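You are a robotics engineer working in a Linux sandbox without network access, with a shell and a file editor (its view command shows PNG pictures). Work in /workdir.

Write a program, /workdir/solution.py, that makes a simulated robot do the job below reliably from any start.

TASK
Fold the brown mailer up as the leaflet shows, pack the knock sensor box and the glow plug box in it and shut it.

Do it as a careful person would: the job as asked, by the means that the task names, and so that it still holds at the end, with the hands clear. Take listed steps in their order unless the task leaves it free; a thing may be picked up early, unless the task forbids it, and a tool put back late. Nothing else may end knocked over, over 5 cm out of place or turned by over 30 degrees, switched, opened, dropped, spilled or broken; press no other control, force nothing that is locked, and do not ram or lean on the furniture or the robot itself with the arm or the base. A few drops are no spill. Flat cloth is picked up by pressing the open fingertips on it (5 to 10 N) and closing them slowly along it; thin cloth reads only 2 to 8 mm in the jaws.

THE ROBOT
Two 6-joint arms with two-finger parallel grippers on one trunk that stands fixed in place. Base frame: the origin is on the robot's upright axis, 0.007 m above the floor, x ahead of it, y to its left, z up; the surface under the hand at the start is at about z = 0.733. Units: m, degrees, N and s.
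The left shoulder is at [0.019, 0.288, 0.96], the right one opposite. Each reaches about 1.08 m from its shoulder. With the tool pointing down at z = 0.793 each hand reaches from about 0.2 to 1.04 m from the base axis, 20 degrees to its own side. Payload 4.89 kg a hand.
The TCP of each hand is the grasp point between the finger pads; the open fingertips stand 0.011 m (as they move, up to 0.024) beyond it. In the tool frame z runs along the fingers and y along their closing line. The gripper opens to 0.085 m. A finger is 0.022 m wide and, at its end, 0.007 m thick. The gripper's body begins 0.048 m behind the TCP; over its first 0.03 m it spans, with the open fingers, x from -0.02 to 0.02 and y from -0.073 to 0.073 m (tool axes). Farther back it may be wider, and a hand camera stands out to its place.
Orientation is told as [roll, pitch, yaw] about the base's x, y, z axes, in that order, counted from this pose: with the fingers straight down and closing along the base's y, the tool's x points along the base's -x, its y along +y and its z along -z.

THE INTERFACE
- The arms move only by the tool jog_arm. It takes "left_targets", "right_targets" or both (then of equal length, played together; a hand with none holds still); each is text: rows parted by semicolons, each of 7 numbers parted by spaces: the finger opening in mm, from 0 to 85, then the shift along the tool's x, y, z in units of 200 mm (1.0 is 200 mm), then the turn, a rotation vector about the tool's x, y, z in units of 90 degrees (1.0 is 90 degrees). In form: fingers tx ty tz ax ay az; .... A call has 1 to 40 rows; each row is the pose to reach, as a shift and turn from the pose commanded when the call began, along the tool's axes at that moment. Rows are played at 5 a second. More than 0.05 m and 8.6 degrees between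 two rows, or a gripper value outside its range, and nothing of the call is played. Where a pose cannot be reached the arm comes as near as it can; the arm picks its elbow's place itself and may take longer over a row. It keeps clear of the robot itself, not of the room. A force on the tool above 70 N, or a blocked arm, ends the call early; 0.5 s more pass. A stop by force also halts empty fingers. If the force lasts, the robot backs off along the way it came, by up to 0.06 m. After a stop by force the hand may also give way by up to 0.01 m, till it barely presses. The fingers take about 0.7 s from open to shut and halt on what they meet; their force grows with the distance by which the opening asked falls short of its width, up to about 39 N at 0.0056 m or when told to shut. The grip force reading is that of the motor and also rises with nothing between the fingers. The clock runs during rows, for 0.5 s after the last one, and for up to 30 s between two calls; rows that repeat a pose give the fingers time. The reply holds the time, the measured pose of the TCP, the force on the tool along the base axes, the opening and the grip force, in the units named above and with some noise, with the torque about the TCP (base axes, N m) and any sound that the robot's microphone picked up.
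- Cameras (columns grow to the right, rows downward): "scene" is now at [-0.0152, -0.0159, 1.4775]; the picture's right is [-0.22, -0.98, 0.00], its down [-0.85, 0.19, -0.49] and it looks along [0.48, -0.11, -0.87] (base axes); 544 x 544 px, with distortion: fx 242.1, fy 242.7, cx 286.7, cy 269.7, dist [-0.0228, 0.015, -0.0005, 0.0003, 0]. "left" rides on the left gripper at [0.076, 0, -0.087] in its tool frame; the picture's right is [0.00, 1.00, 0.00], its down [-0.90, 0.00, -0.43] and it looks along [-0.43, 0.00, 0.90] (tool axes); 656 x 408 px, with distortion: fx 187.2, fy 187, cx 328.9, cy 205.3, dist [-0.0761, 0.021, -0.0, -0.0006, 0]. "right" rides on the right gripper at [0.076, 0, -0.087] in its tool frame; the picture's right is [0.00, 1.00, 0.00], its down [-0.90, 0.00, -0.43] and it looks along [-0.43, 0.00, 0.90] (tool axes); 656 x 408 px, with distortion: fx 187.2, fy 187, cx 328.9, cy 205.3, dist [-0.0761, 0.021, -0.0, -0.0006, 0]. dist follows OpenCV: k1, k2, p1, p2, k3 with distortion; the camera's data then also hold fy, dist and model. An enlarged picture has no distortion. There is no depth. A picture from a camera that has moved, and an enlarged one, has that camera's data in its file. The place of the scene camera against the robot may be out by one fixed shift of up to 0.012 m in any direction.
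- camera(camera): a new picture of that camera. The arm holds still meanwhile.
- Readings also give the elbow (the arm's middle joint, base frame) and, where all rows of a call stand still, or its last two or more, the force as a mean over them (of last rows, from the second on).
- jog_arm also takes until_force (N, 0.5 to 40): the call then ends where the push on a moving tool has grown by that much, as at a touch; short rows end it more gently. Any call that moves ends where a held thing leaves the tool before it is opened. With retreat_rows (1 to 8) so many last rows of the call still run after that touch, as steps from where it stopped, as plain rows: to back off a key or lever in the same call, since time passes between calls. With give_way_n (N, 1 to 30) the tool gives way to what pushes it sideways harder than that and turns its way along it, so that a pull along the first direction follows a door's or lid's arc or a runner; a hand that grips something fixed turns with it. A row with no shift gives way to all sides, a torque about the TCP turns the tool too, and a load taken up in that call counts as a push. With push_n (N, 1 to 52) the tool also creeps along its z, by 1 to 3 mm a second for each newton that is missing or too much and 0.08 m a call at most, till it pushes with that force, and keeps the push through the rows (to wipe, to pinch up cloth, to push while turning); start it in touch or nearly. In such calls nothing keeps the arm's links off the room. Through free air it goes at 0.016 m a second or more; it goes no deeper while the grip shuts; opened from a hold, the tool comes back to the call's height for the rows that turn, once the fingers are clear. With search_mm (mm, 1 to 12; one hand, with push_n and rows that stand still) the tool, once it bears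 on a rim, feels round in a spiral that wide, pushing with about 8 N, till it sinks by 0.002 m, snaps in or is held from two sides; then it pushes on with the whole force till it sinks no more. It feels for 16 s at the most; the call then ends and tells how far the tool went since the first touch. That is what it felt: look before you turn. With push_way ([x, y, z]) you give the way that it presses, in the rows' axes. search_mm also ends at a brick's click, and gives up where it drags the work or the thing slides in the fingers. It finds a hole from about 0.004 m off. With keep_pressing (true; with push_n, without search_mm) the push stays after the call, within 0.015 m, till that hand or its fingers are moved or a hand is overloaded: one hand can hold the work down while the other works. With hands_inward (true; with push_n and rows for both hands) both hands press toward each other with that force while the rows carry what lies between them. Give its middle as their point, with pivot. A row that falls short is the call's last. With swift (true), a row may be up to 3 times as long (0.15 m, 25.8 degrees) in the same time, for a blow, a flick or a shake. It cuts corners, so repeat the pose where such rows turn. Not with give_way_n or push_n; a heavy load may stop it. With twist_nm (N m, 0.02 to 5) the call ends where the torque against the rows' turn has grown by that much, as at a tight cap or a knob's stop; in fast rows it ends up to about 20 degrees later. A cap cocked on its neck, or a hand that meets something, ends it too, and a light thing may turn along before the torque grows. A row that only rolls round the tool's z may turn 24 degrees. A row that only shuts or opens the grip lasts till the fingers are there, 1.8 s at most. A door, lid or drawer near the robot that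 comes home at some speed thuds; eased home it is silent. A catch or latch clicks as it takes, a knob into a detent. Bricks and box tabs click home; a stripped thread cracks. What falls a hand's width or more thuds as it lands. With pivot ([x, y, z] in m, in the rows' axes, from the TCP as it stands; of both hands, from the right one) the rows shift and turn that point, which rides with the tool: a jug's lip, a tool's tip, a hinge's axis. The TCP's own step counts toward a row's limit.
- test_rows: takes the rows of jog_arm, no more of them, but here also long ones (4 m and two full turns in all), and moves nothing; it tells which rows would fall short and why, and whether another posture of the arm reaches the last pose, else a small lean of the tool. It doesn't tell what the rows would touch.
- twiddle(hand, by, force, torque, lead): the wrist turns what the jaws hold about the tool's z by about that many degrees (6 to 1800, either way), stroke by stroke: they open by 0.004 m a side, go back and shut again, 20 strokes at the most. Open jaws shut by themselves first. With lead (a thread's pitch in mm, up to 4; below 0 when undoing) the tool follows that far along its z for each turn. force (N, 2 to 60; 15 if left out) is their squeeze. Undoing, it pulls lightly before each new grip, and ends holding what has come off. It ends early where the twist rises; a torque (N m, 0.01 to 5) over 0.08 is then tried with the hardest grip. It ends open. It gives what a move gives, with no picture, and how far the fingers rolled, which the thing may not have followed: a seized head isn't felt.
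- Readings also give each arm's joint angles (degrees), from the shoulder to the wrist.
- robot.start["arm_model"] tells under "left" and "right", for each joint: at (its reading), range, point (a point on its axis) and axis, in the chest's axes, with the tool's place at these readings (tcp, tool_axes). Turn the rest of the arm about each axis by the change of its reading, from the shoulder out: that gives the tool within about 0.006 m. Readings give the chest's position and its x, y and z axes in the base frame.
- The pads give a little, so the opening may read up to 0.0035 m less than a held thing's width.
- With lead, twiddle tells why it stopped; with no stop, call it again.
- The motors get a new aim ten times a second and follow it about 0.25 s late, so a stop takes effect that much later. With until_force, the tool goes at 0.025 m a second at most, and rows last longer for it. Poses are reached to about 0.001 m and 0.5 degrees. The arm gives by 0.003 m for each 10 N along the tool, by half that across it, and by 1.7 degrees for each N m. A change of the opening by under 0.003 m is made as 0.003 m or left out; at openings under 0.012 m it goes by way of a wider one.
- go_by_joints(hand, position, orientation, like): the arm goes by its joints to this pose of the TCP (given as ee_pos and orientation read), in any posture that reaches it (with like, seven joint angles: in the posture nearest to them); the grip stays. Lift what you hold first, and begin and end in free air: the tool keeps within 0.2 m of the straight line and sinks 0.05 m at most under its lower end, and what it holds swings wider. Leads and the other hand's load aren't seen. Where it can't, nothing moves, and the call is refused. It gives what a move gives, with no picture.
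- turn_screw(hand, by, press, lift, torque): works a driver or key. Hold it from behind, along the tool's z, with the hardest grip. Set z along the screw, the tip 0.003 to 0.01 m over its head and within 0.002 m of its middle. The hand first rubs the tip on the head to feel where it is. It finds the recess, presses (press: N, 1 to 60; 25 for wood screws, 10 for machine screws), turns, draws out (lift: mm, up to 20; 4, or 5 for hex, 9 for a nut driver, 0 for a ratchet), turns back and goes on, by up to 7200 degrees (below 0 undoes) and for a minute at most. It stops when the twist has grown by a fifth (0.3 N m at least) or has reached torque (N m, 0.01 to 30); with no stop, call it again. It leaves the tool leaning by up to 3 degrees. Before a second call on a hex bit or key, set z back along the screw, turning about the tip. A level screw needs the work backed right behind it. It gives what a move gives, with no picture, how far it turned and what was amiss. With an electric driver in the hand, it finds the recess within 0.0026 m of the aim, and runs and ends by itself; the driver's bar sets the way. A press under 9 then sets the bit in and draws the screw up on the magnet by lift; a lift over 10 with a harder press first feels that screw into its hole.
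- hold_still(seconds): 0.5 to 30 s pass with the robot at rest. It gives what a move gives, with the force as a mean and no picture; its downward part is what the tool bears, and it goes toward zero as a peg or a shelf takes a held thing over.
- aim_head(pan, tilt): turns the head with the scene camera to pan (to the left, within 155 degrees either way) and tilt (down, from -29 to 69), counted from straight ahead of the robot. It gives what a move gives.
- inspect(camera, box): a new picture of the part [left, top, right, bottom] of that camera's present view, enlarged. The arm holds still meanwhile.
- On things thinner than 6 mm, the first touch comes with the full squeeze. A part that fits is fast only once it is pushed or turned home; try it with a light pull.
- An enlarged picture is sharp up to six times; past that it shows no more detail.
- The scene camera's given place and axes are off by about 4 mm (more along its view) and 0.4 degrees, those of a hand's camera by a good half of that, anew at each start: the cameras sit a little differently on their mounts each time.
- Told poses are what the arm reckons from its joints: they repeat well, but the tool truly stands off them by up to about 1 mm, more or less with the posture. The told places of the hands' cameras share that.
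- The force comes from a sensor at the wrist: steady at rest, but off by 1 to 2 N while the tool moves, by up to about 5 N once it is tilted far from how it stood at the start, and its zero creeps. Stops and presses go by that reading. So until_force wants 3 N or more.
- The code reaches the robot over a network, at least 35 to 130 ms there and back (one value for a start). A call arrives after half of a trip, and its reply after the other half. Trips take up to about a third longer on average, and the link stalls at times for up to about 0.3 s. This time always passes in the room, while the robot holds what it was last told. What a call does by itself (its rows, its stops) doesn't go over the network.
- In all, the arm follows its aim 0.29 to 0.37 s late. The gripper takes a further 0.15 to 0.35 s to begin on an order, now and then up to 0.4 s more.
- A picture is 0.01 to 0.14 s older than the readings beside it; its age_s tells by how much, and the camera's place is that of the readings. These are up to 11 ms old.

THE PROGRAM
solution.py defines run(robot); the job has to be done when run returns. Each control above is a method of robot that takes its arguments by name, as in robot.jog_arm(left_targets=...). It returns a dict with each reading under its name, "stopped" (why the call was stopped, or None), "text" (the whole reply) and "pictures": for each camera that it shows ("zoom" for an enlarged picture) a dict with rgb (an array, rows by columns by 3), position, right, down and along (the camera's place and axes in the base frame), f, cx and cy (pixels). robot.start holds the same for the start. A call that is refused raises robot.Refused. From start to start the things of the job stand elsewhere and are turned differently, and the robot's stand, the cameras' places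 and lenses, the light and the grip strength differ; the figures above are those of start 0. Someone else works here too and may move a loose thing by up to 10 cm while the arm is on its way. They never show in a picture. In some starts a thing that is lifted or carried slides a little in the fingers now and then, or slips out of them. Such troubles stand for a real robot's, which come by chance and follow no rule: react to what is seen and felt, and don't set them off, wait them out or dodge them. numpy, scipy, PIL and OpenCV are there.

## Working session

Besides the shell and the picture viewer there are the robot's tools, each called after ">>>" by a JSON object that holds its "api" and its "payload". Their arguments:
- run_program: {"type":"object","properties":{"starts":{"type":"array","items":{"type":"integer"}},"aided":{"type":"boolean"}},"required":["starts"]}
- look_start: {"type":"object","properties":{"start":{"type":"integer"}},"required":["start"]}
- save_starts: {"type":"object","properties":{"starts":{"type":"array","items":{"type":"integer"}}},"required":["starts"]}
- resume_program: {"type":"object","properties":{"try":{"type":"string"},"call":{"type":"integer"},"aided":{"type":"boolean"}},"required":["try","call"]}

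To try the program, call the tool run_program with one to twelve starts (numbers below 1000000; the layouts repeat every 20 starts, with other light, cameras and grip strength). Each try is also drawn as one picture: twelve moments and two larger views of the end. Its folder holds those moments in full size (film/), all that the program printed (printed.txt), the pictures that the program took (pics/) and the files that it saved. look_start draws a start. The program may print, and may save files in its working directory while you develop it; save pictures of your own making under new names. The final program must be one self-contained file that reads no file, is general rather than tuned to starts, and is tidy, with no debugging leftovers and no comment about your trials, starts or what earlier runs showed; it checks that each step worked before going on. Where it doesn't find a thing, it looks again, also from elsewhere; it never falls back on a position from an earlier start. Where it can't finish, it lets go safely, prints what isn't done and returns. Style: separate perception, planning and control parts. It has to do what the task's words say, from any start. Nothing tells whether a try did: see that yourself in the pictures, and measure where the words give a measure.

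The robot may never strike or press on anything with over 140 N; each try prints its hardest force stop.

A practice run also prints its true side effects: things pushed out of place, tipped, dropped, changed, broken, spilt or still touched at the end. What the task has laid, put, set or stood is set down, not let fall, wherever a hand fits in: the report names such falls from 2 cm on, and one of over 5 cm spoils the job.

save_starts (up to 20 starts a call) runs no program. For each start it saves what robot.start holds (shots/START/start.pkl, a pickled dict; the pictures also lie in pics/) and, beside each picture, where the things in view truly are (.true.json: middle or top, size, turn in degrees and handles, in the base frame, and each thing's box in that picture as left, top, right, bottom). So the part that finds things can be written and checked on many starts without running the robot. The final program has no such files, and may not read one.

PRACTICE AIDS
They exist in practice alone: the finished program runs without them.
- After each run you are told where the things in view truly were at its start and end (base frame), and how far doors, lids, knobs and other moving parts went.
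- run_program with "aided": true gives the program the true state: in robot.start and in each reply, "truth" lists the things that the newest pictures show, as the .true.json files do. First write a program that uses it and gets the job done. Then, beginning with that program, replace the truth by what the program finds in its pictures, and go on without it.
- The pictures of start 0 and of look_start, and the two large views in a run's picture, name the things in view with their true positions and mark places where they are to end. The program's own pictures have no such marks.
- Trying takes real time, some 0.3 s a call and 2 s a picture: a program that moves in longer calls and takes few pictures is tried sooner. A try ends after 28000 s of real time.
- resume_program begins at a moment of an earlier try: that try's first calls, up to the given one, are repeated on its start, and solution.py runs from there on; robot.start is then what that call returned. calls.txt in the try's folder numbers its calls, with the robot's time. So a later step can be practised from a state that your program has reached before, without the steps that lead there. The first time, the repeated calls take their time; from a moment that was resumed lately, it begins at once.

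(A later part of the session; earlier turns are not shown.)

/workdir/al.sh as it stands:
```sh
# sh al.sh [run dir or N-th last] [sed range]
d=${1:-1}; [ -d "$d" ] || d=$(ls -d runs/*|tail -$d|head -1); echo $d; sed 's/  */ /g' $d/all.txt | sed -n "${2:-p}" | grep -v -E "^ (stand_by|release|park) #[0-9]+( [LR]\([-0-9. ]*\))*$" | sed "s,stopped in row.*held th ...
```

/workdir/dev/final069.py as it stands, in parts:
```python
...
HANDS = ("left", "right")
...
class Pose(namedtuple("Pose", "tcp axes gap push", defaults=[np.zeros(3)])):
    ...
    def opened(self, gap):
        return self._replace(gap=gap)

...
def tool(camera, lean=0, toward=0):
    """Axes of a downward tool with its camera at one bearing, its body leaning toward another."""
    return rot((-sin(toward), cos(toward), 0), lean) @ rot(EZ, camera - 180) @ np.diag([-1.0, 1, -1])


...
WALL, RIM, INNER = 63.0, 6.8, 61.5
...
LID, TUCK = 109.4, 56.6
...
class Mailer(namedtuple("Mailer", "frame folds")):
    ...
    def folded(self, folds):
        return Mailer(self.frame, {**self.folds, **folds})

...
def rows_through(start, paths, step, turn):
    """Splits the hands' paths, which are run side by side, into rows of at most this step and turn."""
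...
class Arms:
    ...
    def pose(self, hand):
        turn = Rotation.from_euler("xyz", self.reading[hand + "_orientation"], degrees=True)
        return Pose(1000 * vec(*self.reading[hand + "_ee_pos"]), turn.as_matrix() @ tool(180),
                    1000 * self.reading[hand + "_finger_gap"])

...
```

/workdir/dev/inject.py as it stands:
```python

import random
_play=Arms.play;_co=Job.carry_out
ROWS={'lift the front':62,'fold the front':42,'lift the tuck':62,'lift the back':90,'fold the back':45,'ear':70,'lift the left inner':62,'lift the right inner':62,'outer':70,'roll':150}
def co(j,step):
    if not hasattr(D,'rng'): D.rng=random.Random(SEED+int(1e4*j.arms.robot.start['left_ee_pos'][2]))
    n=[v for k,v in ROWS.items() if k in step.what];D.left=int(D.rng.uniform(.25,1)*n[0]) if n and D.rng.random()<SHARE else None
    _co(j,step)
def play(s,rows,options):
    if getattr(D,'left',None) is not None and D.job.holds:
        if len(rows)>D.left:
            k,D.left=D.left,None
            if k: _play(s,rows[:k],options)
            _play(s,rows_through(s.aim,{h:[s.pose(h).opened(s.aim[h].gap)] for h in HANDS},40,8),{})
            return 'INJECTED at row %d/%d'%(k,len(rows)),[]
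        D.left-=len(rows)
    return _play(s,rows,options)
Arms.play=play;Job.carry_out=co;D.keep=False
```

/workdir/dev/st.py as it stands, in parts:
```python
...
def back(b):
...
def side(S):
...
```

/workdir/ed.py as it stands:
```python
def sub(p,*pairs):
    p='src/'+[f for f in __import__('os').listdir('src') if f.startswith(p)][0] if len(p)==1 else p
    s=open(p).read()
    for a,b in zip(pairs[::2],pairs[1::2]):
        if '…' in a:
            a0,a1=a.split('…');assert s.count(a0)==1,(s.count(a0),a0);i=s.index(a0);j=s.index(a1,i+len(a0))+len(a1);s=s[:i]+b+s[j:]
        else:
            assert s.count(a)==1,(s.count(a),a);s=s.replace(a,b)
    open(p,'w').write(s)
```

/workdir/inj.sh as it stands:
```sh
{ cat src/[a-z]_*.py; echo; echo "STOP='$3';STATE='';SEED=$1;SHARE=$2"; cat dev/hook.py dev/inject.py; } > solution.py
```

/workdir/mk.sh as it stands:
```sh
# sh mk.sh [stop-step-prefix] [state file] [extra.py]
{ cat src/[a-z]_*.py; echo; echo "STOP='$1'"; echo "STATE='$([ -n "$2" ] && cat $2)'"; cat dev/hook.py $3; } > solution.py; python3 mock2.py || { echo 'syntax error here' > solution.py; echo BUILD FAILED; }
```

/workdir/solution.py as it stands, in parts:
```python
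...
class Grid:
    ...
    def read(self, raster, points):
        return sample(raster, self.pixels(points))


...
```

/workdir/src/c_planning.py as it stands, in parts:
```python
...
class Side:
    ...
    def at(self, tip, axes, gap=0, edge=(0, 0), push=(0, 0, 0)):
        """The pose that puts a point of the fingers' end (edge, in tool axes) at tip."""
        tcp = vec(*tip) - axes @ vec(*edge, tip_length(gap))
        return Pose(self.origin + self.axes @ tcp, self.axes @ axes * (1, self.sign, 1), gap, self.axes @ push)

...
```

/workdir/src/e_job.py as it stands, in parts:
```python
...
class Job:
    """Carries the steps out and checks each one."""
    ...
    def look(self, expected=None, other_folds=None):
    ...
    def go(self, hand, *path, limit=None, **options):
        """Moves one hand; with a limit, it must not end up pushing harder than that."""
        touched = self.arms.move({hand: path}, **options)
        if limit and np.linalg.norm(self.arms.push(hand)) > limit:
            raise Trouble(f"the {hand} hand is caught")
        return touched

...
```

>>> {"api": "run_program", "payload": {"starts": [81,82,84,85,88], "aided": true}}

```text
start 81: the program ran to its end; ended at 768 s after 436 calls; force stops 0; side effects: return box is still touched; picture: runs/075_start81/film.png
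truly, at the start (base frame, m): brown mailer middle [0.396, 0.028, 0.736], turned -88.0 degrees; knock sensor box middle [0.561, -0.322, 0.743], turned -127.0 degrees; brown mailer inside top [0.4, 0.028, 0.737], turned -88.0 degrees; glow plug box middle [0.612, 0.285, 0.745], turned -60.0 degrees; lift table pump lever middle [0.633, 0.655, 1.011], turned to -0.0 degrees (shut 0.0, open 28.0); caliper pad middle [0.445, -0.481, 0.782], turned 83.0 degrees; leaflet middle [0.773, -0.489, 0.867], turned -97.0 degrees; brown mailer right inner wall middle [0.401, -0.161, 0.736], turned to 0.0 degrees (shut 90.0, open 0.0); brown mailer right lid wing middle [0.573, -0.067, 0.736], turned to 0.0 degrees (shut 90.0, open 0.0); brown mailer right back ear middle [0.486, -0.08, 0.736], turned to 0.0 degrees (shut 90.0, open 0.0); brown mailer left lid wing middle [0.567, 0.133, 0.736], turned to 0.0 degrees (shut 90.0, open 0.0); brown mailer right wall top middle [0.4, -0.127, 0.736], turned to 0.0 degrees (shut 90.0, open 0.0); lift table release valve middle [0.756, 0.678, 0.829], turned to -0.0 degrees (shut 0.0, open 90.0); caliper pad middle [0.381, -0.473, 0.782], turned -97.0 degrees; pad holder middle [0.413, -0.477, 0.746], turned -97.0 degrees; brown mailer right outer wall middle [0.399, -0.092, 0.736], turned to -0.0 degrees (shut 90.0, open 0.0)
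truly, at the end (base frame, m): brown mailer middle [0.457, 0.012, 0.736], turned -92.0 degrees; knock sensor box middle [0.561, -0.322, 0.743], turned -127.0 degrees; brown mailer inside top [0.461, 0.012, 0.737], turned -92.0 degrees; glow plug box middle [0.612, 0.285, 0.745], turned -60.0 degrees; brown mailer left inner wall middle [0.46, 0.093, 0.768], turned to 92.1 degrees (shut 90.0, open 0.0); brown mailer left outer wall middle [0.46, 0.101, 0.768], turned to 89.6 degrees (shut 90.0, open 0.0); brown mailer left back ear middle [0.492, 0.096, 0.766], turned to 89.5 degrees (shut 90.0, open 0.0); brown mailer left wall top middle [0.46, 0.097, 0.799], turned to 87.2 degrees (shut 90.0, open 0.0); brown mailer front wall middle [0.4, 0.014, 0.767], turned to 89.3 degrees (shut 90.0, open 0.0); brown mailer back wall middle [0.514, 0.01, 0.768], turned to 89.2 degrees (shut 90.0, open 0.0); brown mailer right inner wall middle [0.454, -0.069, 0.768], turned to 89.8 degrees (shut 90.0, open 0.0); brown mailer lid middle [0.551, 0.009, 0.84], turned to -41.7 degrees (shut 90.0, open 0.0); brown mailer right outer wall middle [0.454, -0.076, 0.768], turned to 89.6 degrees (shut 90.0, open 0.0); brown mailer right front ear middle [0.422, -0.072, 0.766], turned to 89.5 degrees (shut 90.0, open 0.0); brown mailer right back ear middle [0.486, -0.074, 0.766], turned to 89.5 degrees (shut 90.0, open 0.0); brown mailer right wall top middle [0.454, -0.073, 0.799], turned to 89.5 degrees (shut 90.0, open 0.0)
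truly, parts that move: lift table pump lever turns from 0 (shut) to 28 (open) degrees: -0 at the start, -0 to -0 on the way, -0 at the end; brown mailer right inner wall turns from 90 (shut) to 0 (open) degrees: 0 at the start, 0 to 134.7 on the way, 89.8 at the end; brown mailer right lid wing turns from 90 (shut) to 0 (open) degrees: 0 at the start, -1.6 to 2.7 on the way, -0.4 at the end; brown mailer right back ear turns from 90 (shut) to 0 (open) degrees: 0 at the start, -78.8 to 148.8 on the way, 89.5 at the end; brown mailer left lid wing turns from 90 (shut) to 0 (open) degrees: 0 at the start, -0.2 to 1.1 on the way, -0.2 at the end; brown mailer right wall top turns from 90 (shut) to 0 (open) degrees: 0 at the start, -3.3 to 91.1 on the way, 89.5 at the end; lift table release valve turns from 0 (shut) to 90 (open) degrees: -0 at the start, -0 to -0 on the way, -0 at the end; brown mailer right outer wall turns from 90 (shut) to 0 (open) degrees: -0 at the start, -0 to 90.4 on the way, 89.6 at the end
Trying to lift the front wall: INJECTED at row 1/10.
Trying to fold the front wall up: INJECTED at row 7/8.
Trying to lift the tuck: INJECTED at row 4/5.
Trying to fold the back wall up: INJECTED at row 2/15.
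Trying to fold the right back ear in: INJECTED at row 0/7.
Trying to fold the left front ear in: INJECTED at row 5/7.
Trying to fold the left back ear in: INJECTED at row 1/7.
Trying to lift the left inner wall: INJECTED at row 1/8.
Trying to roll the left inner wall over: INJECTED at row 0/7.
Trying to lift the right inner wall: INJECTED at row 0/3.
Trying to roll the right inner wall over: INJECTED at row 6/9.

start 82: the program ran to its end; ended at 933 s after 553 calls; force stops 2, the hardest at 70 N; side effects: none; picture: runs/075_start82/film.png
truly, at the start (base frame, m): brown mailer middle [0.435, -0.027, 0.738], turned -122.0 degrees; knock sensor box middle [0.472, -0.336, 0.745], turned -69.0 degrees; brown mailer inside top [0.438, -0.029, 0.739], turned -122.0 degrees; glow plug box middle [0.497, 0.257, 0.747], turned 68.0 degrees; leaflet middle [0.8, -0.446, 0.869], turned -89.0 degrees; caliper pad middle [0.474, -0.481, 0.784], turned 91.0 degrees; brown mailer left inner wall middle [0.536, 0.133, 0.738], turned to 0.0 degrees (shut 90.0, open 0.0); brown mailer left wall top middle [0.517, 0.104, 0.738], turned to 0.0 degrees (shut 90.0, open 0.0); brown mailer right lid wing middle [0.529, -0.205, 0.738], turned to 0.0 degrees (shut 90.0, open 0.0); brown mailer left outer wall middle [0.499, 0.075, 0.738], turned to -0.0 degrees (shut 90.0, open 0.0); caliper pad middle [0.41, -0.481, 0.784], turned -89.0 degrees; pad holder middle [0.442, -0.481, 0.748], turned -89.0 degrees; brown mailer left front ear middle [0.42, 0.112, 0.738], turned to -0.0 degrees (shut 90.0, open 0.0); brown mailer tuck flap middle [0.652, -0.164, 0.738], turned to -0.0 degrees (shut 90.0, open 0.0); brown mailer left back ear middle [0.567, 0.02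, 0.738], turned to 0.0 degrees (shut 90.0, open 0.0); brown mailer lid middle [0.582, -0.12, 0.738], turned to -0.0 degrees (shut 90.0, open 0.0)
truly, at the end (base frame, m): brown mailer middle [0.448, 0.004, 0.738], turned -80.0 degrees; knock sensor box middle [0.472, -0.336, 0.745], turned -69.0 degrees; brown mailer inside top [0.452, 0.005, 0.739], turned -80.0 degrees; glow plug box middle [0.502, 0.292, 0.747], turned 173.0 degrees; lift table pump lever middle [0.513, 0.67, 1.012], turned to -0.0 degrees (shut 0.0, open 28.0); caliper pad middle [0.41, -0.481, 0.784], turned -89.0 degrees; caliper pad middle [0.474, -0.481, 0.784], turned 91.0 degrees; pad holder middle [0.442, -0.481, 0.748], turned -89.0 degrees; brown mailer left lid wing middle [0.527, 0.119, 0.841], turned to 0.3 degrees (shut 90.0, open 0.0); brown mailer left inner wall middle [0.423, 0.149, 0.782], turned to 88.3 degrees (shut 90.0, open 0.0); brown mailer right inner wall middle [0.48, -0.182, 0.738], turned to 0.0 degrees (shut 90.0, open 0.0); brown mailer left wall top middle [0.422, 0.155, 0.752], turned to 6.9 degrees (shut 90.0, open 0.0); brown mailer right lid wing middle [0.561, -0.078, 0.841], turned to -0.5 degrees (shut 90.0, open 0.0); brown mailer right wall top middle [0.474, -0.148, 0.738], turned to -0.0 degrees (shut 90.0, open 0.0); brown mailer left outer wall middle [0.428, 0.122, 0.744], turned to 11.7 degrees (shut 90.0, open 0.0); brown mailer left back ear middle [0.466, 0.095, 0.769], turned to 85.7 degrees (shut 90.0, open 0.0)
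truly, parts that move: brown mailer left inner wall turns from 90 (shut) to 0 (open) degrees: 0 at the start, 0 to 158.6 on the way, 88.3 at the end; brown mailer left wall top turns from 90 (shut) to 0 (open) degrees: 0 at the start, -116 to 43.4 on the way, 6.9 at the end; brown mailer right lid wing turns from 90 (shut) to 0 (open) degrees: 0 at the start, -1.5 to 2.9 on the way, -0.5 at the end; brown mailer left outer wall turns from 90 (shut) to 0 (open) degrees: -0 at the start, -0 to 90.4 on the way, 11.7 at the end; brown mailer left front ear turns from 90 (shut) to 0 (open) degrees: -0 at the start, -78.9 to 148.4 on the way, 86.5 at the end; brown mailer tuck flap turns from 90 (shut) to 0 (open) degrees: -0 at the start, -0.1 to 89.7 on the way, 41 at the end; brown mailer left back ear turns from 90 (shut) to 0 (open) degrees: 0 at the start, -78.8 to 147.2 on the way, 85.7 at the end; brown mailer lid turns from 90 (shut) to 0 (open) degrees: -0 at the start, -76.2 to 8.1 on the way, -38.9 at the end
Trying to lift the front wall: INJECTED at row 8/27.
Trying to fold the front wall up: INJECTED at row 12/17.
Trying to lift the tuck: INJECTED at row 4/5.
Trying to lift the back wall: INJECTED at row 1/11.
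Trying to fold the back wall up: INJECTED at row 0/12.
Trying to fold the right front ear in: INJECTED at row 1/7.
Trying to fold the right back ear in: INJECTED at row 1/9.
Trying to fold the left front ear in: INJECTED at row 1/7.
Trying to lift the left inner wall: INJECTED at row 1/25.
Trying to lift the left outer wall: INJECTED at row 0/8.
Trying to roll the left inner wall over: INJECTED at row 8/19.
Trying to roll the left inner wall over: stopped in row 6 (right hand): the force on the tool passed its limit at 70 N (the readings are from after the stop); the commanded pose is now the measured one.
Trying to roll the left inner wall over: the left hand is caught.
Trying to roll the left inner wall over: stopped in row 4 (right hand): the force on the tool passed its limit at 70 N (the readings are from after the stop); the commanded pose is now the measured one.
Stopped: 5 tries to roll the left inner wall over failed. Not done: roll the left inner wall over; lift the right inner wall; lift the right outer wall; roll the right inner wall over; pack the knock sensor box; pack the glow plug box; fold the right wing in; fold the left wing in; fold the tuck; shut the lid.

start 84: the program ran to its end; ended at 742 s after 417 calls; force stops 0; side effects: return box is still touched; picture: runs/075_start84/film.png
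truly, at the start (base frame, m): brown mailer middle [0.486, -0.109, 0.748], turned -76.0 degrees; knock sensor box middle [0.513, -0.382, 0.755], turned 170.0 degrees; brown mailer inside top [0.49, -0.108, 0.749], turned -76.0 degrees; glow plug box middle [0.542, 0.242, 0.757], turned -169.0 degrees; brown mailer left inner wall middle [0.439, 0.074, 0.748], turned to 0.0 degrees (shut 90.0, open 0.0); brown mailer left back ear middle [0.542, 0.019, 0.748], turned to 0.0 degrees (shut 90.0, open 0.0); brown mailer left wall top middle [0.447, 0.041, 0.748], turned to 0.0 degrees (shut 90.0, open 0.0); brown mailer left lid wing middle [0.63, 0.031, 0.748], turned to 0.0 degrees (shut 90.0, open 0.0); brown mailer left outer wall middle [0.456, 0.007, 0.748], turned to -0.0 degrees (shut 90.0, open 0.0); leaflet middle [0.846, -0.556, 0.879], turned -92.0 degrees; brown mailer right inner wall middle [0.533, -0.293, 0.748], turned to 0.0 degrees (shut 90.0, open 0.0); brown mailer right wall top middle [0.524, -0.259, 0.748], turned to 0.0 degrees (shut 90.0, open 0.0); caliper pad middle [0.519, -0.576, 0.794], turned 88.0 degrees; brown mailer left front ear middle [0.375, -0.024, 0.748], turned to -0.0 degrees (shut 90.0, open 0.0); brown mailer right back ear middle [0.597, -0.194, 0.748], turned to 0.0 degrees (shut 90.0, open 0.0); brown mailer back wall middle [0.571, -0.087, 0.748], turned to -0.0 degrees (shut 90.0, open 0.0)
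truly, at the end (base frame, m): brown mailer middle [0.508, -0.103, 0.748], turned -91.0 degrees; knock sensor box middle [0.511, -0.412, 0.755], turned 170.0 degrees; brown mailer inside top [0.512, -0.103, 0.749], turned -91.0 degrees; glow plug box middle [0.542, 0.242, 0.757], turned -169.0 degrees; brown mailer left inner wall middle [0.509, -0.021, 0.781], turned to 94.1 degrees (shut 90.0, open 0.0); brown mailer left outer wall middle [0.509, -0.014, 0.78], turned to 89.6 degrees (shut 90.0, open 0.0); brown mailer left back ear middle [0.541, -0.018, 0.779], turned to 89.5 degrees (shut 90.0, open 0.0); brown mailer left front ear middle [0.477, -0.017, 0.778], turned to 89.5 degrees (shut 90.0, open 0.0); brown mailer left wall top middle [0.509, -0.018, 0.811], turned to 85.2 degrees (shut 90.0, open 0.0); brown mailer back wall middle [0.565, -0.103, 0.78], turned to 89.2 degrees (shut 90.0, open 0.0); brown mailer front wall middle [0.451, -0.102, 0.779], turned to 89.3 degrees (shut 90.0, open 0.0); brown mailer right inner wall middle [0.508, -0.184, 0.78], turned to 88.2 degrees (shut 90.0, open 0.0); brown mailer lid middle [0.6, -0.104, 0.854], turned to -38.2 degrees (shut 90.0, open 0.0); brown mailer right outer wall middle [0.507, -0.191, 0.78], turned to 89.6 degrees (shut 90.0, open 0.0); brown mailer right back ear middle [0.539, -0.188, 0.779], turned to 89.5 degrees (shut 90.0, open 0.0); brown mailer right front ear middle [0.476, -0.188, 0.778], turned to 89.5 degrees (shut 90.0, open 0.0)
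truly, parts that move: brown mailer left inner wall turns from 90 (shut) to 0 (open) degrees: 0 at the start, 0 to 126.5 on the way, 94.1 at the end; brown mailer left back ear turns from 90 (shut) to 0 (open) degrees: 0 at the start, -78.8 to 147.1 on the way, 89.5 at the end; brown mailer left wall top turns from 90 (shut) to 0 (open) degrees: 0 at the start, -1.9 to 86.5 on the way, 85.2 at the end; brown mailer left lid wing turns from 90 (shut) to 0 (open) degrees: 0 at the start, -0.7 to 0.5 on the way, -0.7 at the end; brown mailer left outer wall turns from 90 (shut) to 0 (open) degrees: -0 at the start, -0.1 to 90.5 on the way, 89.6 at the end; brown mailer right inner wall turns from 90 (shut) to 0 (open) degrees: 0 at the start, 0 to 134.5 on the way, 88.2 at the end; brown mailer right wall top turns from 90 (shut) to 0 (open) degrees: 0 at the start, -3.2 to 92.2 on the way, 91.1 at the end; brown mailer left front ear turns from 90 (shut) to 0 (open) degrees: -0 at the start, -78.9 to 147.3 on the way, 89.5 at the end
Trying to lift the front wall: INJECTED at row 2/27.
Trying to fold the front wall up: INJECTED at row 2/8.
Trying to lift the tuck: INJECTED at row 18/27.
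Trying to lift the back wall: INJECTED at row 3/13.
Trying to fold the back wall up: INJECTED at row 3/12.
Trying to fold the right front ear in: INJECTED at row 1/7.
Trying to fold the right back ear in: INJECTED at row 2/9.
Trying to fold the left back ear in: INJECTED at row 6/7.
Trying to lift the left inner wall: INJECTED at row 8/25.
Trying to lift the left outer wall: INJECTED at row 10/12.
Trying to roll the left inner wall over: INJECTED at row 11/13.
Trying to lift the right inner wall: INJECTED at row 23/25.
Trying to lift the right outer wall: INJECTED at row 12/14.

start 85: the program ran to its end; ended at 826 s after 453 calls; force stops 0; side effects: none; picture: runs/075_start85/film.png
truly, at the start (base frame, m): brown mailer middle [0.481, -0.026, 0.746], turned -155.0 degrees; knock sensor box middle [0.373, -0.275, 0.753], turned 6.0 degrees; brown mailer inside top [0.482, -0.03, 0.747], turned -155.0 degrees; glow plug box middle [0.483, 0.246, 0.755], turned 129.0 degrees; brown mailer tuck flap middle [0.588, -0.26, 0.746], turned to -0.0 degrees (shut 90.0, open 0.0); caliper pad middle [0.508, -0.511, 0.792], turned 90.0 degrees; brown mailer lid middle [0.553, -0.185, 0.746], turned to -0.0 degrees (shut 90.0, open 0.0); brown mailer right lid wing middle [0.462, -0.227, 0.746], turned to 0.0 degrees (shut 90.0, open 0.0); leaflet middle [0.834, -0.48, 0.877], turned -90.0 degrees; caliper pad middle [0.444, -0.512, 0.792], turned -90.0 degrees; pad holder middle [0.476, -0.511, 0.756], turned -90.0 degrees; brown mailer left lid wing middle [0.645, -0.144, 0.746], turned to 0.0 degrees (shut 90.0, open 0.0); brown mailer back wall middle [0.517, -0.106, 0.746], turned to -0.0 degrees (shut 90.0, open 0.0); brown mailer right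 back ear middle [0.417, -0.151, 0.746], turned to 0.0 degrees (shut 90.0, open 0.0); brown mailer left front ear middle [0.545, 0.098, 0.746], turned to -0.0 degrees (shut 90.0, open 0.0); brown mailer left back ear middle [0.617, -0.059, 0.746], turned to 0.0 degrees (shut 90.0, open 0.0)
truly, at the end (base frame, m): brown mailer middle [0.488, -0.04, 0.746], turned -91.0 degrees; knock sensor box middle [0.339, -0.321, 0.753], turned -7.0 degrees; brown mailer inside top [0.492, -0.04, 0.747], turned -91.0 degrees; glow plug box middle [0.491, 0.265, 0.755], turned 145.0 degrees; brown mailer right lid wing middle [0.578, -0.141, 0.852], turned to -0.2 degrees (shut 90.0, open 0.0); brown mailer left lid wing middle [0.58, 0.059, 0.852], turned to -0.3 degrees (shut 90.0, open 0.0); brown mailer right wall top middle [0.487, -0.125, 0.809], turned to 91.1 degrees (shut 90.0, open 0.0); brown mailer left wall top middle [0.489, 0.045, 0.809], turned to 90.0 degrees (shut 90.0, open 0.0); brown mailer right outer wall middle [0.487, -0.128, 0.778], turned to 89.6 degrees (shut 90.0, open 0.0); brown mailer left outer wall middle [0.489, 0.049, 0.778], turned to 89.6 degrees (shut 90.0, open 0.0); brown mailer left front ear middle [0.457, 0.046, 0.776], turned to 89.5 degrees (shut 90.0, open 0.0); brown mailer right front ear middle [0.455, -0.125, 0.776], turned to 89.5 degrees (shut 90.0, open 0.0); brown mailer right inner wall middle [0.487, -0.121, 0.778], turned to 88.2 degrees (shut 90.0, open 0.0); brown mailer left inner wall middle [0.489, 0.042, 0.778], turned to 89.3 degrees (shut 90.0, open 0.0); brown mailer right back ear middle [0.519, -0.125, 0.776], turned to 89.5 degrees (shut 90.0, open 0.0); brown mailer left back ear middle [0.521, 0.045, 0.776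], turned to 89.5 degrees (shut 90.0, open 0.0)
truly, parts that move: brown mailer tuck flap turns from 90 (shut) to 0 (open) degrees: -0 at the start, -0.1 to 90.1 on the way, 29.1 at the end; brown mailer lid turns from 90 (shut) to 0 (open) degrees: -0 at the start, -75.8 to 8.6 on the way, -37.3 at the end; brown mailer right lid wing turns from 90 (shut) to 0 (open) degrees: 0 at the start, -1.5 to 2.8 on the way, -0.2 at the end; brown mailer left lid wing turns from 90 (shut) to 0 (open) degrees: 0 at the start, -0.6 to 1.1 on the way, -0.3 at the end; brown mailer back wall turns from 90 (shut) to 0 (open) degrees: -0 at the start, -0 to 122.9 on the way, 89.2 at the end; brown mailer right back ear turns from 90 (shut) to 0 (open) degrees: 0 at the start, -78.8 to 145.9 on the way, 89.5 at the end; brown mailer left front ear turns from 90 (shut) to 0 (open) degrees: -0 at the start, -78.9 to 147.8 on the way, 89.5 at the end; brown mailer left back ear turns from 90 (shut) to 0 (open) degrees: 0 at the start, -78.8 to 147.2 on the way, 89.5 at the end
Trying to lay the blank square: a finger came down on the knock sensor box.
Trying to lift the front wall: INJECTED at row 3/4.
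Trying to fold the front wall up: INJECTED at row 3/9.
Trying to lift the tuck: INJECTED at row 3/4.
Trying to fold the back wall up: INJECTED at row 6/15.
Trying to fold the right front ear in: INJECTED at row 4/7.
Trying to fold the right back ear in: INJECTED at row 2/7.
Trying to fold the left front ear in: INJECTED at row 1/7.
Trying to lift the left inner wall: INJECTED at row 11/25.
Trying to lift the left outer wall: INJECTED at row 2/5.
Trying to lift the right inner wall: INJECTED at row 9/25.
Trying to roll the right inner wall over: INJECTED at row 5/6.

start 88: the program ran to its end; ended at 847 s after 452 calls; force stops 1, the hardest at 77 N; side effects: none; picture: runs/075_start88/film.png
truly, at the start (base frame, m): brown mailer middle [0.509, -0.02, 0.744], turned -66.0 degrees; knock sensor box middle [0.393, -0.31, 0.752], turned 142.0 degrees; brown mailer inside top [0.513, -0.019, 0.746], turned -66.0 degrees; glow plug box middle [0.465, 0.264, 0.753], turned -14.0 degrees; brown mailer right inner wall middle [0.586, -0.193, 0.744], turned to 0.0 degrees (shut 90.0, open 0.0); brown mailer left lid wing middle [0.628, 0.142, 0.744], turned to 0.0 degrees (shut 90.0, open 0.0); brown mailer left back ear middle [0.544, 0.115, 0.744], turned to 0.0 degrees (shut 90.0, open 0.0); brown mailer right wall top middle [0.572, -0.162, 0.744], turned to 0.0 degrees (shut 90.0, open 0.0); brown mailer left wall top middle [0.446, 0.121, 0.744], turned to -0.0 degrees (shut 90.0, open 0.0); brown mailer left inner wall middle [0.432, 0.153, 0.744], turned to -0.0 degrees (shut 90.0, open 0.0); brown mailer left outer wall middle [0.46, 0.089, 0.744], turned to -0.0 degrees (shut 90.0, open 0.0); brown mailer right outer wall middle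 [0.558, -0.13, 0.744], turned to -0.0 degrees (shut 90.0, open 0.0); brown mailer lid middle [0.668, 0.051, 0.744], turned to 0.0 degrees (shut 90.0, open 0.0); brown mailer back wall middle [0.59, 0.016, 0.744], turned to 0.0 degrees (shut 90.0, open 0.0); brown mailer right front ear middle [0.475, -0.156, 0.744], turned to -0.0 degrees (shut 90.0, open 0.0); leaflet middle [0.801, -0.548, 0.875], turned -96.0 degrees
truly, at the end (base frame, m): brown mailer middle [0.492, -0.061, 0.744], turned -93.0 degrees; knock sensor box middle [0.366, -0.357, 0.752], turned 175.0 degrees; brown mailer inside top [0.496, -0.061, 0.746], turned -93.0 degrees; glow plug box middle [0.465, 0.264, 0.753], turned -14.0 degrees; brown mailer right lid wing middle [0.578, -0.165, 0.851], turned to 0.1 degrees (shut 90.0, open 0.0); brown mailer left lid wing middle [0.589, 0.035, 0.85], turned to -0.3 degrees (shut 90.0, open 0.0); brown mailer right wall top middle [0.487, -0.146, 0.807], turned to 91.5 degrees (shut 90.0, open 0.0); brown mailer left wall top middle [0.496, 0.024, 0.807], turned to 90.9 degrees (shut 90.0, open 0.0); brown mailer right outer wall middle [0.487, -0.149, 0.776], turned to 89.6 degrees (shut 90.0, open 0.0); brown mailer left outer wall middle [0.496, 0.028, 0.776], turned to 89.6 degrees (shut 90.0, open 0.0); brown mailer left front ear middle [0.464, 0.026, 0.775], turned to 89.5 degrees (shut 90.0, open 0.0); brown mailer right front ear middle [0.456, -0.144, 0.775], turned to 89.5 degrees (shut 90.0, open 0.0); brown mailer right inner wall middle [0.488, -0.142, 0.776], turned to 87.9 degrees (shut 90.0, open 0.0); brown mailer left inner wall middle [0.496, 0.021, 0.776], turned to 88.5 degrees (shut 90.0, open 0.0); brown mailer right back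 ear middle [0.519, -0.147, 0.775], turned to 89.5 degrees (shut 90.0, open 0.0); brown mailer left back ear middle [0.528, 0.023, 0.775], turned to 89.5 degrees (shut 90.0, open 0.0)
truly, parts that move: brown mailer right inner wall turns from 90 (shut) to 0 (open) degrees: 0 at the start, 0 to 136.4 on the way, 87.9 at the end; brown mailer left lid wing turns from 90 (shut) to 0 (open) degrees: 0 at the start, -0.3 to 0.5 on the way, -0.3 at the end; brown mailer left back ear turns from 90 (shut) to 0 (open) degrees: 0 at the start, -78.8 to 146.7 on the way, 89.5 at the end; brown mailer right wall top turns from 90 (shut) to 0 (open) degrees: 0 at the start, -0.4 to 92.5 on the way, 91.5 at the end; brown mailer left wall top turns from 90 (shut) to 0 (open) degrees: -0 at the start, -3.2 to 92.1 on the way, 90.9 at the end; brown mailer left inner wall turns from 90 (shut) to 0 (open) degrees: -0 at the start, -0 to 138 on the way, 88.5 at the end; brown mailer left outer wall turns from 90 (shut) to 0 (open) degrees: -0 at the start, -0 to 90.4 on the way, 89.6 at the end; brown mailer right outer wall turns from 90 (shut) to 0 (open) degrees: -0 at the start, -0 to 90.4 on the way, 89.6 at the end
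Trying to lift the front wall: INJECTED at row 21/27.
Trying to fold the front wall up: INJECTED at row 9/17.
Trying to lift the tuck: INJECTED at row 3/27.
Trying to lift the back wall: INJECTED at row 15/21.
Trying to lift the back wall: stopped in row 8 (left hand): the force on the tool passed its limit at 77 N (the readings are from after the stop); the commanded pose is now the measured one.
Trying to fold the back wall up: INJECTED at row 8/13.
Trying to fold the right front ear in: INJECTED at row 8/9.
Trying to fold the right back ear in: INJECTED at row 0/7.
Trying to fold the left front ear in: INJECTED at row 1/7.
Trying to lift the left inner wall: INJECTED at row 1/4.
Trying to roll the left inner wall over: INJECTED at row 4/7.
Trying to lift the right inner wall: INJECTED at row 0/8.
Trying to lift the right outer wall: INJECTED at row 9/12.
Trying to roll the right inner wall over: INJECTED at row 4/6.
```

```bash
cd /workdir; sh al.sh runs/075_start82 '/^> roll the left/,$p' | head -42 | cut -c1-150; for s in 81 84 85 88; do sh al.sh runs/075_start$s '/^> roll the left/,$p' | grep "^> roll\|heard\|!!.*roll\|^#.*roll" | cut -c1-110; done
```

```text
runs/075_start82
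> roll the left inner wall over
 hold #419 R(35 -1 133.0)
 look #420 q0.93 (-0.3 -0.4 -1.2|0.3) fw 104/88
 press #421 R(36 -1 12.6)
 press #422 R(35 -1 4.0)F(6 1 45)
 look #423 q0.79 (-0.4 -0.7 -1.2|0.4) fw 105/88
 roll_side #424 L(-219 12 84.5)
 roll_side #425 L(-67 13 51.5)F(-0 -1 2) lbe=90 lfe=90 liw=100 low=90 lr=12
 roll_side #426 L(-78 13 27.0)g22.8F(5 -1 2) liw=136 lr=21
 >> #427 ['left
 roll_side #428 L(-79 14 30.3)g21.6F(2 1 4) R(36 -1 3.9)F(5 -1 50) liw=133 lr=27
 roll_side #430 L(-81 13 15.7)g18.0F(0 1 2) R(35 -1 4.6)F(-0 0 6) liw=126 lr=43
!!#430 Trying to roll the left inner wall over: INJECTED at row 8/19.
 let_go #431 L(-80 -26 75.1)g42.8 lbe=88 lfe=88 liw=84 low=76 lr=22
 let_go #432 R(53 -2 71.0) low=72
 stand_by #433 L(-261 -17 190.2) R(258 -24 188.8) lbe=86 liw=77 low=52 lr=20
 look #434 q0.86 (-0.5 -0.4 -1.2|0.2) liw 71/77 lr 27/20 fw 105/88
 carton #436 head ([0.0, 0.3], 1)
 carton #438 head ([1.2, 0.3], 2)
 hold #439 R(34 0 132.2)
 look #440 q0.90 (-0.5 0.1 -1.2|0.1) liw 71/77 lr 27/20 fw 106/88
 press #441 R(36 -1 11.3)
 press #442 R(36 -0 4.1)F(5 1 45)
 look #445 q0.75 (-0.8 -0.4 -1.2|0.2) liw 71/77 lr 27/20 fw 106/88
 roll_side #446 L(-95 15 39.6)
 roll_side #447 L(-56 14 33.6)F(-2 -0 0) lbe=89 low=87
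 roll_side #448 L(-77 14 29.7)F(7 -0 -12) R(36 -1 4.7)F(4 0 48) lbe=87 liw=118 low=72 lr=-2
 roll_side #449 L(-72 33 32.7)F(1 9 -6) R(36 1 4.2)F(-9 -10 49) liw=113 low=77 x=454 y=-9 yaw=-82
 roll_side #450 L(-76 33 28.4)F(-2 15 60) liw=130 low=75 lr=-15
 roll_side #451 L(-75 33 28.6)F(-7 8 23)
 roll_side #452 L(-76 33 28.6)F(5 6 21)
 roll_side #453 L(-76 32 27.3)F(11 15 65) liw=128 lr=-12
 roll_side #454 L(-76 32 27.4)F(-6 6 19) lbe=89
 roll_side #455 L(-76 32 27.6)F(2 4 17) lbe=88
 roll_side #456 L(-76 31 26.9)F(10 15 64) R(36 1 4.2)F(-9 -7 47) liw=125 lr=-8
 roll_side #457 L(-76 31 27.1)F(-7 6 19) lbe=90
 roll_side #458 L(-76 31 27.2)F(5 4 17) lbe=88
 roll_side #459 L(-76 31 27.1)F(10 12 65)
 roll_side #460 L(-76 31 27.3)F(-7 5 19) lbe=90
 roll_side #461 L(-76 31 27.5)F(4 3 17) lbe=88 liw=123 lr=-6
 roll_side #462 L(-76 31 27.1)F(10 12 65)
> roll the left inner wall over
 >> #347 ['heard: click, click']
!!#349 Trying to roll the left inner wall over: INJECTED at row 0/7.
#337 roll left inner wall over t616 =90,87,92 q0.90 (0.2 -0.1 0.2|-0.3) fw 93/88
> roll the right inner wall over
!!#404 Trying to roll the right inner wall over: INJECTED at row 6/9.
 >> #429 ['heard: click, click', 'left
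#394 roll right inner wall over t768 =90,90,90 q0.79 (0.4 0.6 0.2|-0.5)
> roll the left inner wall over
 >> #353 ['heard: click, click']
!!#354 Trying to roll the left inner wall over: INJECTED at row 11/13.
#334 roll left inner wall over t622 =90,85,94 q0.94 (0.1 -0.5 -0.3|-0.3) liw 86/94 lbe 84/90 fw 99/88
> roll the right inner wall over
 >> #411 ['heard: click, click']
#402 roll right inner wall over t742 =90,91,88 q0.78 (2.0 -0.0 -0.3|-1.1) liw 86/94 lbe 84/90 fw 100/89 l -46/
> roll the left inner wall over
 >> #383 ['heard: click, click', 'left
#370 roll left inner wall over t694 =90,90,89 q0.82 (0.6 -0.3 -0.0|0.2) fw 98/88
> roll the right inner wall over
 >> #445 ['heard: click, click']
!!#449 Trying to roll the right inner wall over: INJECTED at row 5/6.
#432 roll right inner wall over t826 =90,91,88 q0.89 (0.4 -0.4 -0.0|0.2) fw 98/89
> roll the left inner wall over
 >> #378 ['heard: click, click', 'left
!!#382 Trying to roll the left inner wall over: INJECTED at row 4/7.
#370 roll left inner wall over t712 =90,91,88 q0.89 (0.1 -0.8 -0.8|0.3)
> roll the right inner wall over
 >> #443 ['heard: click, click', 'left
!!#448 Trying to roll the right inner wall over: INJECTED at row 4/6.
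#425 roll right inner wall over t847 =90,92,88 q0.87 (-0.1 -0.7 -0.8|0.3)
```

```bash
cd /workdir && sh al.sh runs/075_start84 '/^> roll the right/,$p' | cut -c1-130; for d in runs/05[56]*; do echo -n "${d#*start}:"; sed -n '/^> roll the left/,/^> pack/p' $d/all.txt | grep -o "^> roll\|click" | tr -d '\n' | sed 's/> roll/ |/g;s/click/c/g'; echo -n "  "; done
```

```text
runs/075_start84
> roll the right inner wall over
 roll_side #403 R(219 12 85.0)
 roll_side #404 R(68 14 51.4) rbe=89 rfe=89 riw=102 row=89 rr=12
 roll_side #405 R(79 13 28.0)g20.4F(-7 0 -0) riw=134 rr=26
 roll_side #406 R(80 13 30.6)g19.9F(-5 -0 -1) riw=132 rr=32
 roll_side #407 R(82 12 12.6)g17.6F(-7 9 34) riw=101 rr=72
 >> #408 ['left
 roll_side #409 L(-35 1 5.3)F(-5 4 47) R(83 13 15.9)g17.2 riw=110 rr=63
 roll_side #410 R(85 13 15.1)g9.7F(-11 2 3) riw=115
 >> #411 ['heard: click, click']
 roll_side #411 R(85 13 12.3)g9.7F(-12 12 45) riw=93 rr=88
 roll_side #412 R(85 14 13.5)g13.7F(-2 2 1)
 roll_side #413 R(85 12 11.0)g13.7F(-3 11 33) riw=88 rr=92
 roll_side #414 R(84 15 18.6)g13.7F(-0 0 -2)
 roll_side #415 R(86 13 109.0)F(-1 1 -2)
 look #417 q0.78 (2.0 -0.0 -0.3|-1.1) liw 86/94 lbe 84/90 fw 100/89 l -46/-38 t 50/42
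#402 roll right inner wall over t742 =90,91,88 q0.78 (2.0 -0.0 -0.3|-1.1) liw 86/94 lbe 84/90 fw 100/89 l -46/-38 t 50/42
70: |cc |cc  71:  72: |cc |cc  73: |cc |cc  74: |cc |cc  75: |cc |cc  76: |cc |cc  77: |cc |cc  78: |cc |cc  79: |cc |cc  71: |cc |cc  80: |cc |cc  81: |cc |cc  82: |cc |cc  83: |cc |cc  84: |cc |cc  85: |cc |cc  86: |cc |cc  87: |cc |cc  88: |cc |cc  
```

```bash
cd /workdir && sh al.sh runs/075_start88 '/^> lift the back/,/^> fold the back/p' | cut -c1-120; python3 - <<'E'
from ed import sub
sub('d','''self.robot, self.reading, self.heard = robot, robot.start, ""''','''self.robot, self.reading, self.clicks = robot, robot.start, 0''',
'''        self.heard += " ".join(re.findall("^heard.*", reply["text"], re.MULTILINE))''','''        self.clicks += " ".join(re.findall("^heard.*", reply["text"], re.MULTILINE)).count("click")''',
'''        rows, self.heard = rows_through(self.aim, aims, step, turn), ""''','''        rows, clicks = rows_through(self.aim, aims, step, turn), self.clicks''',
'''and "click" not in self.heard:''','''and self.clicks == clicks:''')
sub('c','''    def seating_side(self''','''    def behind_side(self, x, z):
        """The outer finger at x, behind a side wall that has sprung back, and the inner finger above its inner wall."""
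        return self.at((x, 15, z), tool(-90, 35, 0), 60, (0, -30))

    def seating_side(self''')
sub('e','''# folds: the angles at which a step leaves its panels, once they have sprung back.
Step = namedtuple("Step", "what action folds", defaults=[{}])''','''# folds: the angles at which a step leaves its panels, once they have sprung back. clicks: whether tabs click home.
Step = namedtuple("Step", "what action folds clicks", defaults=[{}, False])''',
'''            yield Step(f"roll the {inner} over", partial(self.roll_side, hand), {outer: 90, rim: 92, inner: 88})''',
'''            yield Step(f"roll the {inner} over", partial(self.roll_side, hand), {outer: 90, rim: 92, inner: 88}, True)''',
'''        """Repeats a step till the mailer is seen to have the folds that it should leave."""
''','''        """Repeats a step till its folds are seen and its tabs have been heard."""
        clicks = self.arms.clicks + step.clicks
''',
'''            if finished and all(abs(self.mailer.folds[name] - angle) < 22 for name, angle in step.folds.items()):
''','''            if (finished and self.arms.clicks >= clicks
                    and all(abs(self.mailer.folds[name] - angle) < 22 for name, angle in step.folds.items())):
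''',
'''        astride, seating = side.astride_side, side.seating_side
''','''        astride, behind, seating, clicks = side.astride_side, side.behind_side, side.seating_side, self.arms.clicks
''',
'''            self.go(hand, astride(52, 140, 85), astride(52, 40, 85), limit=12)
            self.go(hand, astride(18, 34, 73), step=10, wait=1, limit=20)
''','''            self.go(hand, behind(190, 110), behind(175, 40), limit=12)
            self.go(hand, behind(125, 42), behind(93, 50), astride(40, 52, 54), step=10, wait=1, limit=20)
''',
'''            self.go(hand, seating(17, 0), wait=3)
            self.go(hand, seating(gap, 0), wait=8)
            self.go(hand, seating(gap, 48), step=3, wait=5)
            if "click" in self.arms.heard:
''','''            self.go(hand, seating(17, 0), wait=3)
            self.go(hand, seating(gap, 0), wait=8)
            self.go(hand, seating(gap, 48), step=3, wait=5)
            if self.arms.clicks > clicks:
''')
E
grep -n "click" mock2.py; ls runs/075_start82 | grep state | tail -2; sed -n 430,435p runs/075_start82/calls.txt
```

```text
runs/075_start88
> lift the back wall
 lift_back #148 R(-0 251 6.2)
 lift_back #149 R(-1 229 23.4)g2.7F(-0 3 1) t=90
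 lift_back #151 L(-31 -14 4.7)F(1 -0 4) R(-0 105 182.1)g3.3F(-3 2 1) bw=62 l=12 t=45
!!#151 Trying to lift the back wall: INJECTED at row 15/21.
 let_go #152 bw=21 l=-1
 let_go #153 L(-66 -22 64.6) y=-60
 look #155 q0.99 (0.1 -0.9 -0.8|0.1) l 7/-1 fw 100/95
 carton #157 head ([-0.9, -0.8], 0)
 carton #159 head ([-1.0, -1.8], 1)
 hold #160 L(-29 -16 134.2)F(-2 -0 -0)
 look #161 q0.98 (0.3 -0.6 -0.8|0.1) l 7/-1 fw 101/95
 press #162 L(-29 -15 14.2)
 press #163 L(-30 -15 3.1)F(2 -4 36)
 press #164 L(-30 -15 2.9)F(-1 -7 45)
 look #165 q0.98 (0.2 -0.7 -0.8|0.2) l 7/-1 fw 100/95
 lift_back #166 R(-1 236 72.5) t=48
 lift_back #167 R(-1 217 72.5)g2.7F(-1 -4 1) t=67
 lift_back #168 L(-30 -15 6.8)F(-1 -7 55) R(-1 12 187.6)g2.7F(-4 5 -18) bw=94 low=2 l=4 t=25 tilt=6
 rest #169
 >> #170 ['stopped in row 8 (left hand): the force on the tool passed its limit at 77 N (the readings are from ']
 lift_back #170 L(-30 -15 4.4)F(-2 -2 3) R(1 150 164.2) bw=48 l=1 t=40 tilt=0
!!#170 Trying to lift the back wall: stopped in row 8 (left hand): the force on the tool passed its limit at 77 N (the r
 let_go #171 bw=47
 let_go #172 L(-65 -22 62.5)
 stand_by #173 L(-258 -18 189.8) R(261 -29 191.1) x=437
 look #174 q0.96 (0.1 -0.4 -0.8|0.2) l -7/1
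#147 lift back wall t308 =47,40,1 q0.96 (0.1 -0.4 -0.8|0.2) l -7/1
> fold the back wall up
11:    return dict(r,stopped=None,text='heard: click')
state409
state418
430 694.3 s jog_arm
431 696.7 s jog_arm
432 699.3 s jog_arm
433 702.7 s jog_arm
434 702.8 s inspect
435 703.1 s inspect
```

```bash
cd /workdir && python3 - <<'E'
from ed import sub
sub('e','''        hand, wall = side.worker, self.mailer.folds.get("back wall", 0)
''','''        hand, folds = side.worker, self.mailer.folds
        wall = folds.get("back wall", 0) + folds.get("lid", 0) * LID / (WALL + LID)
''')
E
cat > dev/reroll.py <<'E'

_ji=Job.__init__
def ji(j,robot):
    _ji(j,robot)
    if STATE:
        j.holds={};j.arms.aim={h:j.arms.pose(h).opened(0) for h in HANDS}
        j.look(j.mailer.folded({'left outer wall':51,'left rim':30,'left inner wall':75}))
Job.__init__=ji
E
sh mk.sh "lift the right inner" runs/075_start82/state418 dev/reroll.py
```

```text
The mailer is folded, packed and shut.
mock 599
```

>>> {"api": "resume_program", "payload": {"try": "075_start82", "call": 433, "aided": true}}

```text
start 82: the program ran to its end; ended at 745 s after 26 calls; force stops 0; side effects: return box is still touched; picture: runs/076_start82/film.png
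truly, at the start (base frame, m): brown mailer middle [0.435, -0.027, 0.738], turned -122.0 degrees; knock sensor box middle [0.472, -0.336, 0.745], turned -69.0 degrees; brown mailer inside top [0.438, -0.029, 0.739], turned -122.0 degrees; glow plug box middle [0.497, 0.257, 0.747], turned 68.0 degrees; leaflet middle [0.8, -0.446, 0.869], turned -89.0 degrees; caliper pad middle [0.474, -0.481, 0.784], turned 91.0 degrees; brown mailer left inner wall middle [0.536, 0.133, 0.738], turned to 0.0 degrees (shut 90.0, open 0.0); brown mailer left wall top middle [0.517, 0.104, 0.738], turned to 0.0 degrees (shut 90.0, open 0.0); brown mailer right lid wing middle [0.529, -0.205, 0.738], turned to 0.0 degrees (shut 90.0, open 0.0); brown mailer left outer wall middle [0.499, 0.075, 0.738], turned to -0.0 degrees (shut 90.0, open 0.0); caliper pad middle [0.41, -0.481, 0.784], turned -89.0 degrees; pad holder middle [0.442, -0.481, 0.748], turned -89.0 degrees; brown mailer left front ear middle [0.42, 0.112, 0.738], turned to -0.0 degrees (shut 90.0, open 0.0); brown mailer tuck flap middle [0.652, -0.164, 0.738], turned to -0.0 degrees (shut 90.0, open 0.0); brown mailer left back ear middle [0.567, 0.02, 0.738], turned to 0.0 degrees (shut 90.0, open 0.0); brown mailer lid middle [0.582, -0.12, 0.738], turned to -0.0 degrees (shut 90.0, open 0.0)
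truly, at the end (base frame, m): brown mailer middle [0.464, -0.014, 0.738], turned -89.0 degrees; knock sensor box middle [0.472, -0.336, 0.745], turned -69.0 degrees; brown mailer inside top [0.468, -0.014, 0.739], turned -89.0 degrees; glow plug box middle [0.502, 0.292, 0.747], turned 173.0 degrees; brown mailer right front ear middle [0.433, -0.101, 0.768], turned to 86.3 degrees (shut 90.0, open 0.0); brown mailer right back ear middle [0.498, -0.1, 0.769], turned to 85.9 degrees (shut 90.0, open 0.0); brown mailer front wall middle [0.407, -0.014, 0.769], turned to 88.5 degrees (shut 90.0, open 0.0); brown mailer back wall middle [0.522, -0.013, 0.769], turned to 88.1 degrees (shut 90.0, open 0.0); brown mailer right outer wall middle [0.466, -0.134, 0.738], turned to 0.0 degrees (shut 90.0, open 0.0); brown mailer right wall top middle [0.467, -0.168, 0.738], turned to -0.0 degrees (shut 90.0, open 0.0); brown mailer left inner wall middle [0.463, 0.068, 0.77], turned to 88.9 degrees (shut 90.0, open 0.0); brown mailer lid middle [0.559, -0.012, 0.842], turned to -38.7 degrees (shut 90.0, open 0.0); brown mailer left outer wall middle [0.463, 0.075, 0.769], turned to 89.5 degrees (shut 90.0, open 0.0); brown mailer left front ear middle [0.431, 0.071, 0.768], turned to 89.5 degrees (shut 90.0, open 0.0); brown mailer left back ear middle [0.495, 0.072, 0.769], turned to 89.5 degrees (shut 90.0, open 0.0); brown mailer left wall top middle [0.463, 0.072, 0.801], turned to 90.5 degrees (shut 90.0, open 0.0)
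truly, parts that move: brown mailer left inner wall turns from 90 (shut) to 0 (open) degrees: 0 at the start, 0 to 136.2 on the way, 88.9 at the end; brown mailer left wall top turns from 90 (shut) to 0 (open) degrees: 0 at the start, -2.9 to 91.7 on the way, 90.5 at the end; brown mailer right lid wing turns from 90 (shut) to 0 (open) degrees: 0 at the start, -1.5 to 2.9 on the way, -0.6 at the end; brown mailer left outer wall turns from 90 (shut) to 0 (open) degrees: -0 at the start, -0 to 90.4 on the way, 89.5 at the end; brown mailer left front ear turns from 90 (shut) to 0 (open) degrees: -0 at the start, -78.9 to 148.4 on the way, 89.5 at the end; brown mailer tuck flap turns from 90 (shut) to 0 (open) degrees: -0 at the start, -0.1 to 89.7 on the way, 41 at the end; brown mailer left back ear turns from 90 (shut) to 0 (open) degrees: 0 at the start, -78.8 to 147.2 on the way, 89.5 at the end; brown mailer lid turns from 90 (shut) to 0 (open) degrees: -0 at the start, -76.2 to 8.1 on the way, -38.7 at the end
```

```bash
cd /workdir && sh al.sh 1 | cut -c1-130
```

```text
runs/076_start82
 look #420 q0.86 (-0.5 -0.5 -1.2|0.2) lr 27/20 fw 103/88
> roll the left inner wall over
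 hold #421 L(-261 -16 190.1) R(35 -0 132.9) bw=86 fw=88 lbe=86 lfe=87 liw=77 low=52 lr=20 l=-39 rbe=86 rfe=86 t=41 x=464 y=-14 yaw
 look #422 q0.91 (-0.6 0.0 -1.2|0.2) liw 72/77 lr 27/20 fw 103/88
 press #423 R(36 -1 11.5)
 press #424 R(36 -1 4.0)F(6 1 48)
 look #427 q0.75 (-0.4 -0.5 -1.2|0.2) lr 26/20 fw 104/88
 roll_side #428 L(-151 13 56.3)F(-0 0 2)
 roll_side #429 L(-68 15 50.6) lbe=89 lfe=89 liw=93 low=85 lr=23
 roll_side #430 L(-80 14 26.9)g21.1F(2 0 1) liw=130 low=90 lr=31
 roll_side #431 L(-80 14 29.2)g21.1F(2 0 1) lr=33
 roll_side #432 L(-81 13 13.6)g18.0F(9 7 42) liw=118 lr=54
 >> #433 ['left
 roll_side #434 L(-82 14 15.2)g17.3F(-3 6 8) lr=56
 roll_side #435 L(-85 14 15.4)g10.0F(4 5 6) liw=120 lr=58
 >> #436 ['heard: click, click']
 roll_side #436 L(-85 12 10.5)g10.0F(11 13 44) liw=90 lr=90
 roll_side #437 L(-83 13 13.5)g13.7
 roll_side #438 L(-83 11 10.3)g13.7F(4 5 36) bw=88 liw=89 lr=92
 roll_side #439 L(-83 14 16.8)g13.9F(-3 0 -2)
 roll_side #440 L(-84 13 109.0)
 look #444 q0.74 (-0.2 -0.5 -1.2|0.3) fw 104/88
#420 roll left inner wall over t744 =90,90,89 q0.74 (-0.2 -0.5 -1.2|0.3) fw 104/88
```

```bash
cd /workdir; sed -i "s/^ROWS=.*/ROWS={'lift the back':75,'fold the back':45,'outer':62,'roll':85,'wing':110,'fold the tuck':70,'shut':110}/" dev/inject.py; sh inj.sh 2 1 ""; python3 -c "import ast;ast.parse(open('solution.py').read())"
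```

```text
(no output)
```

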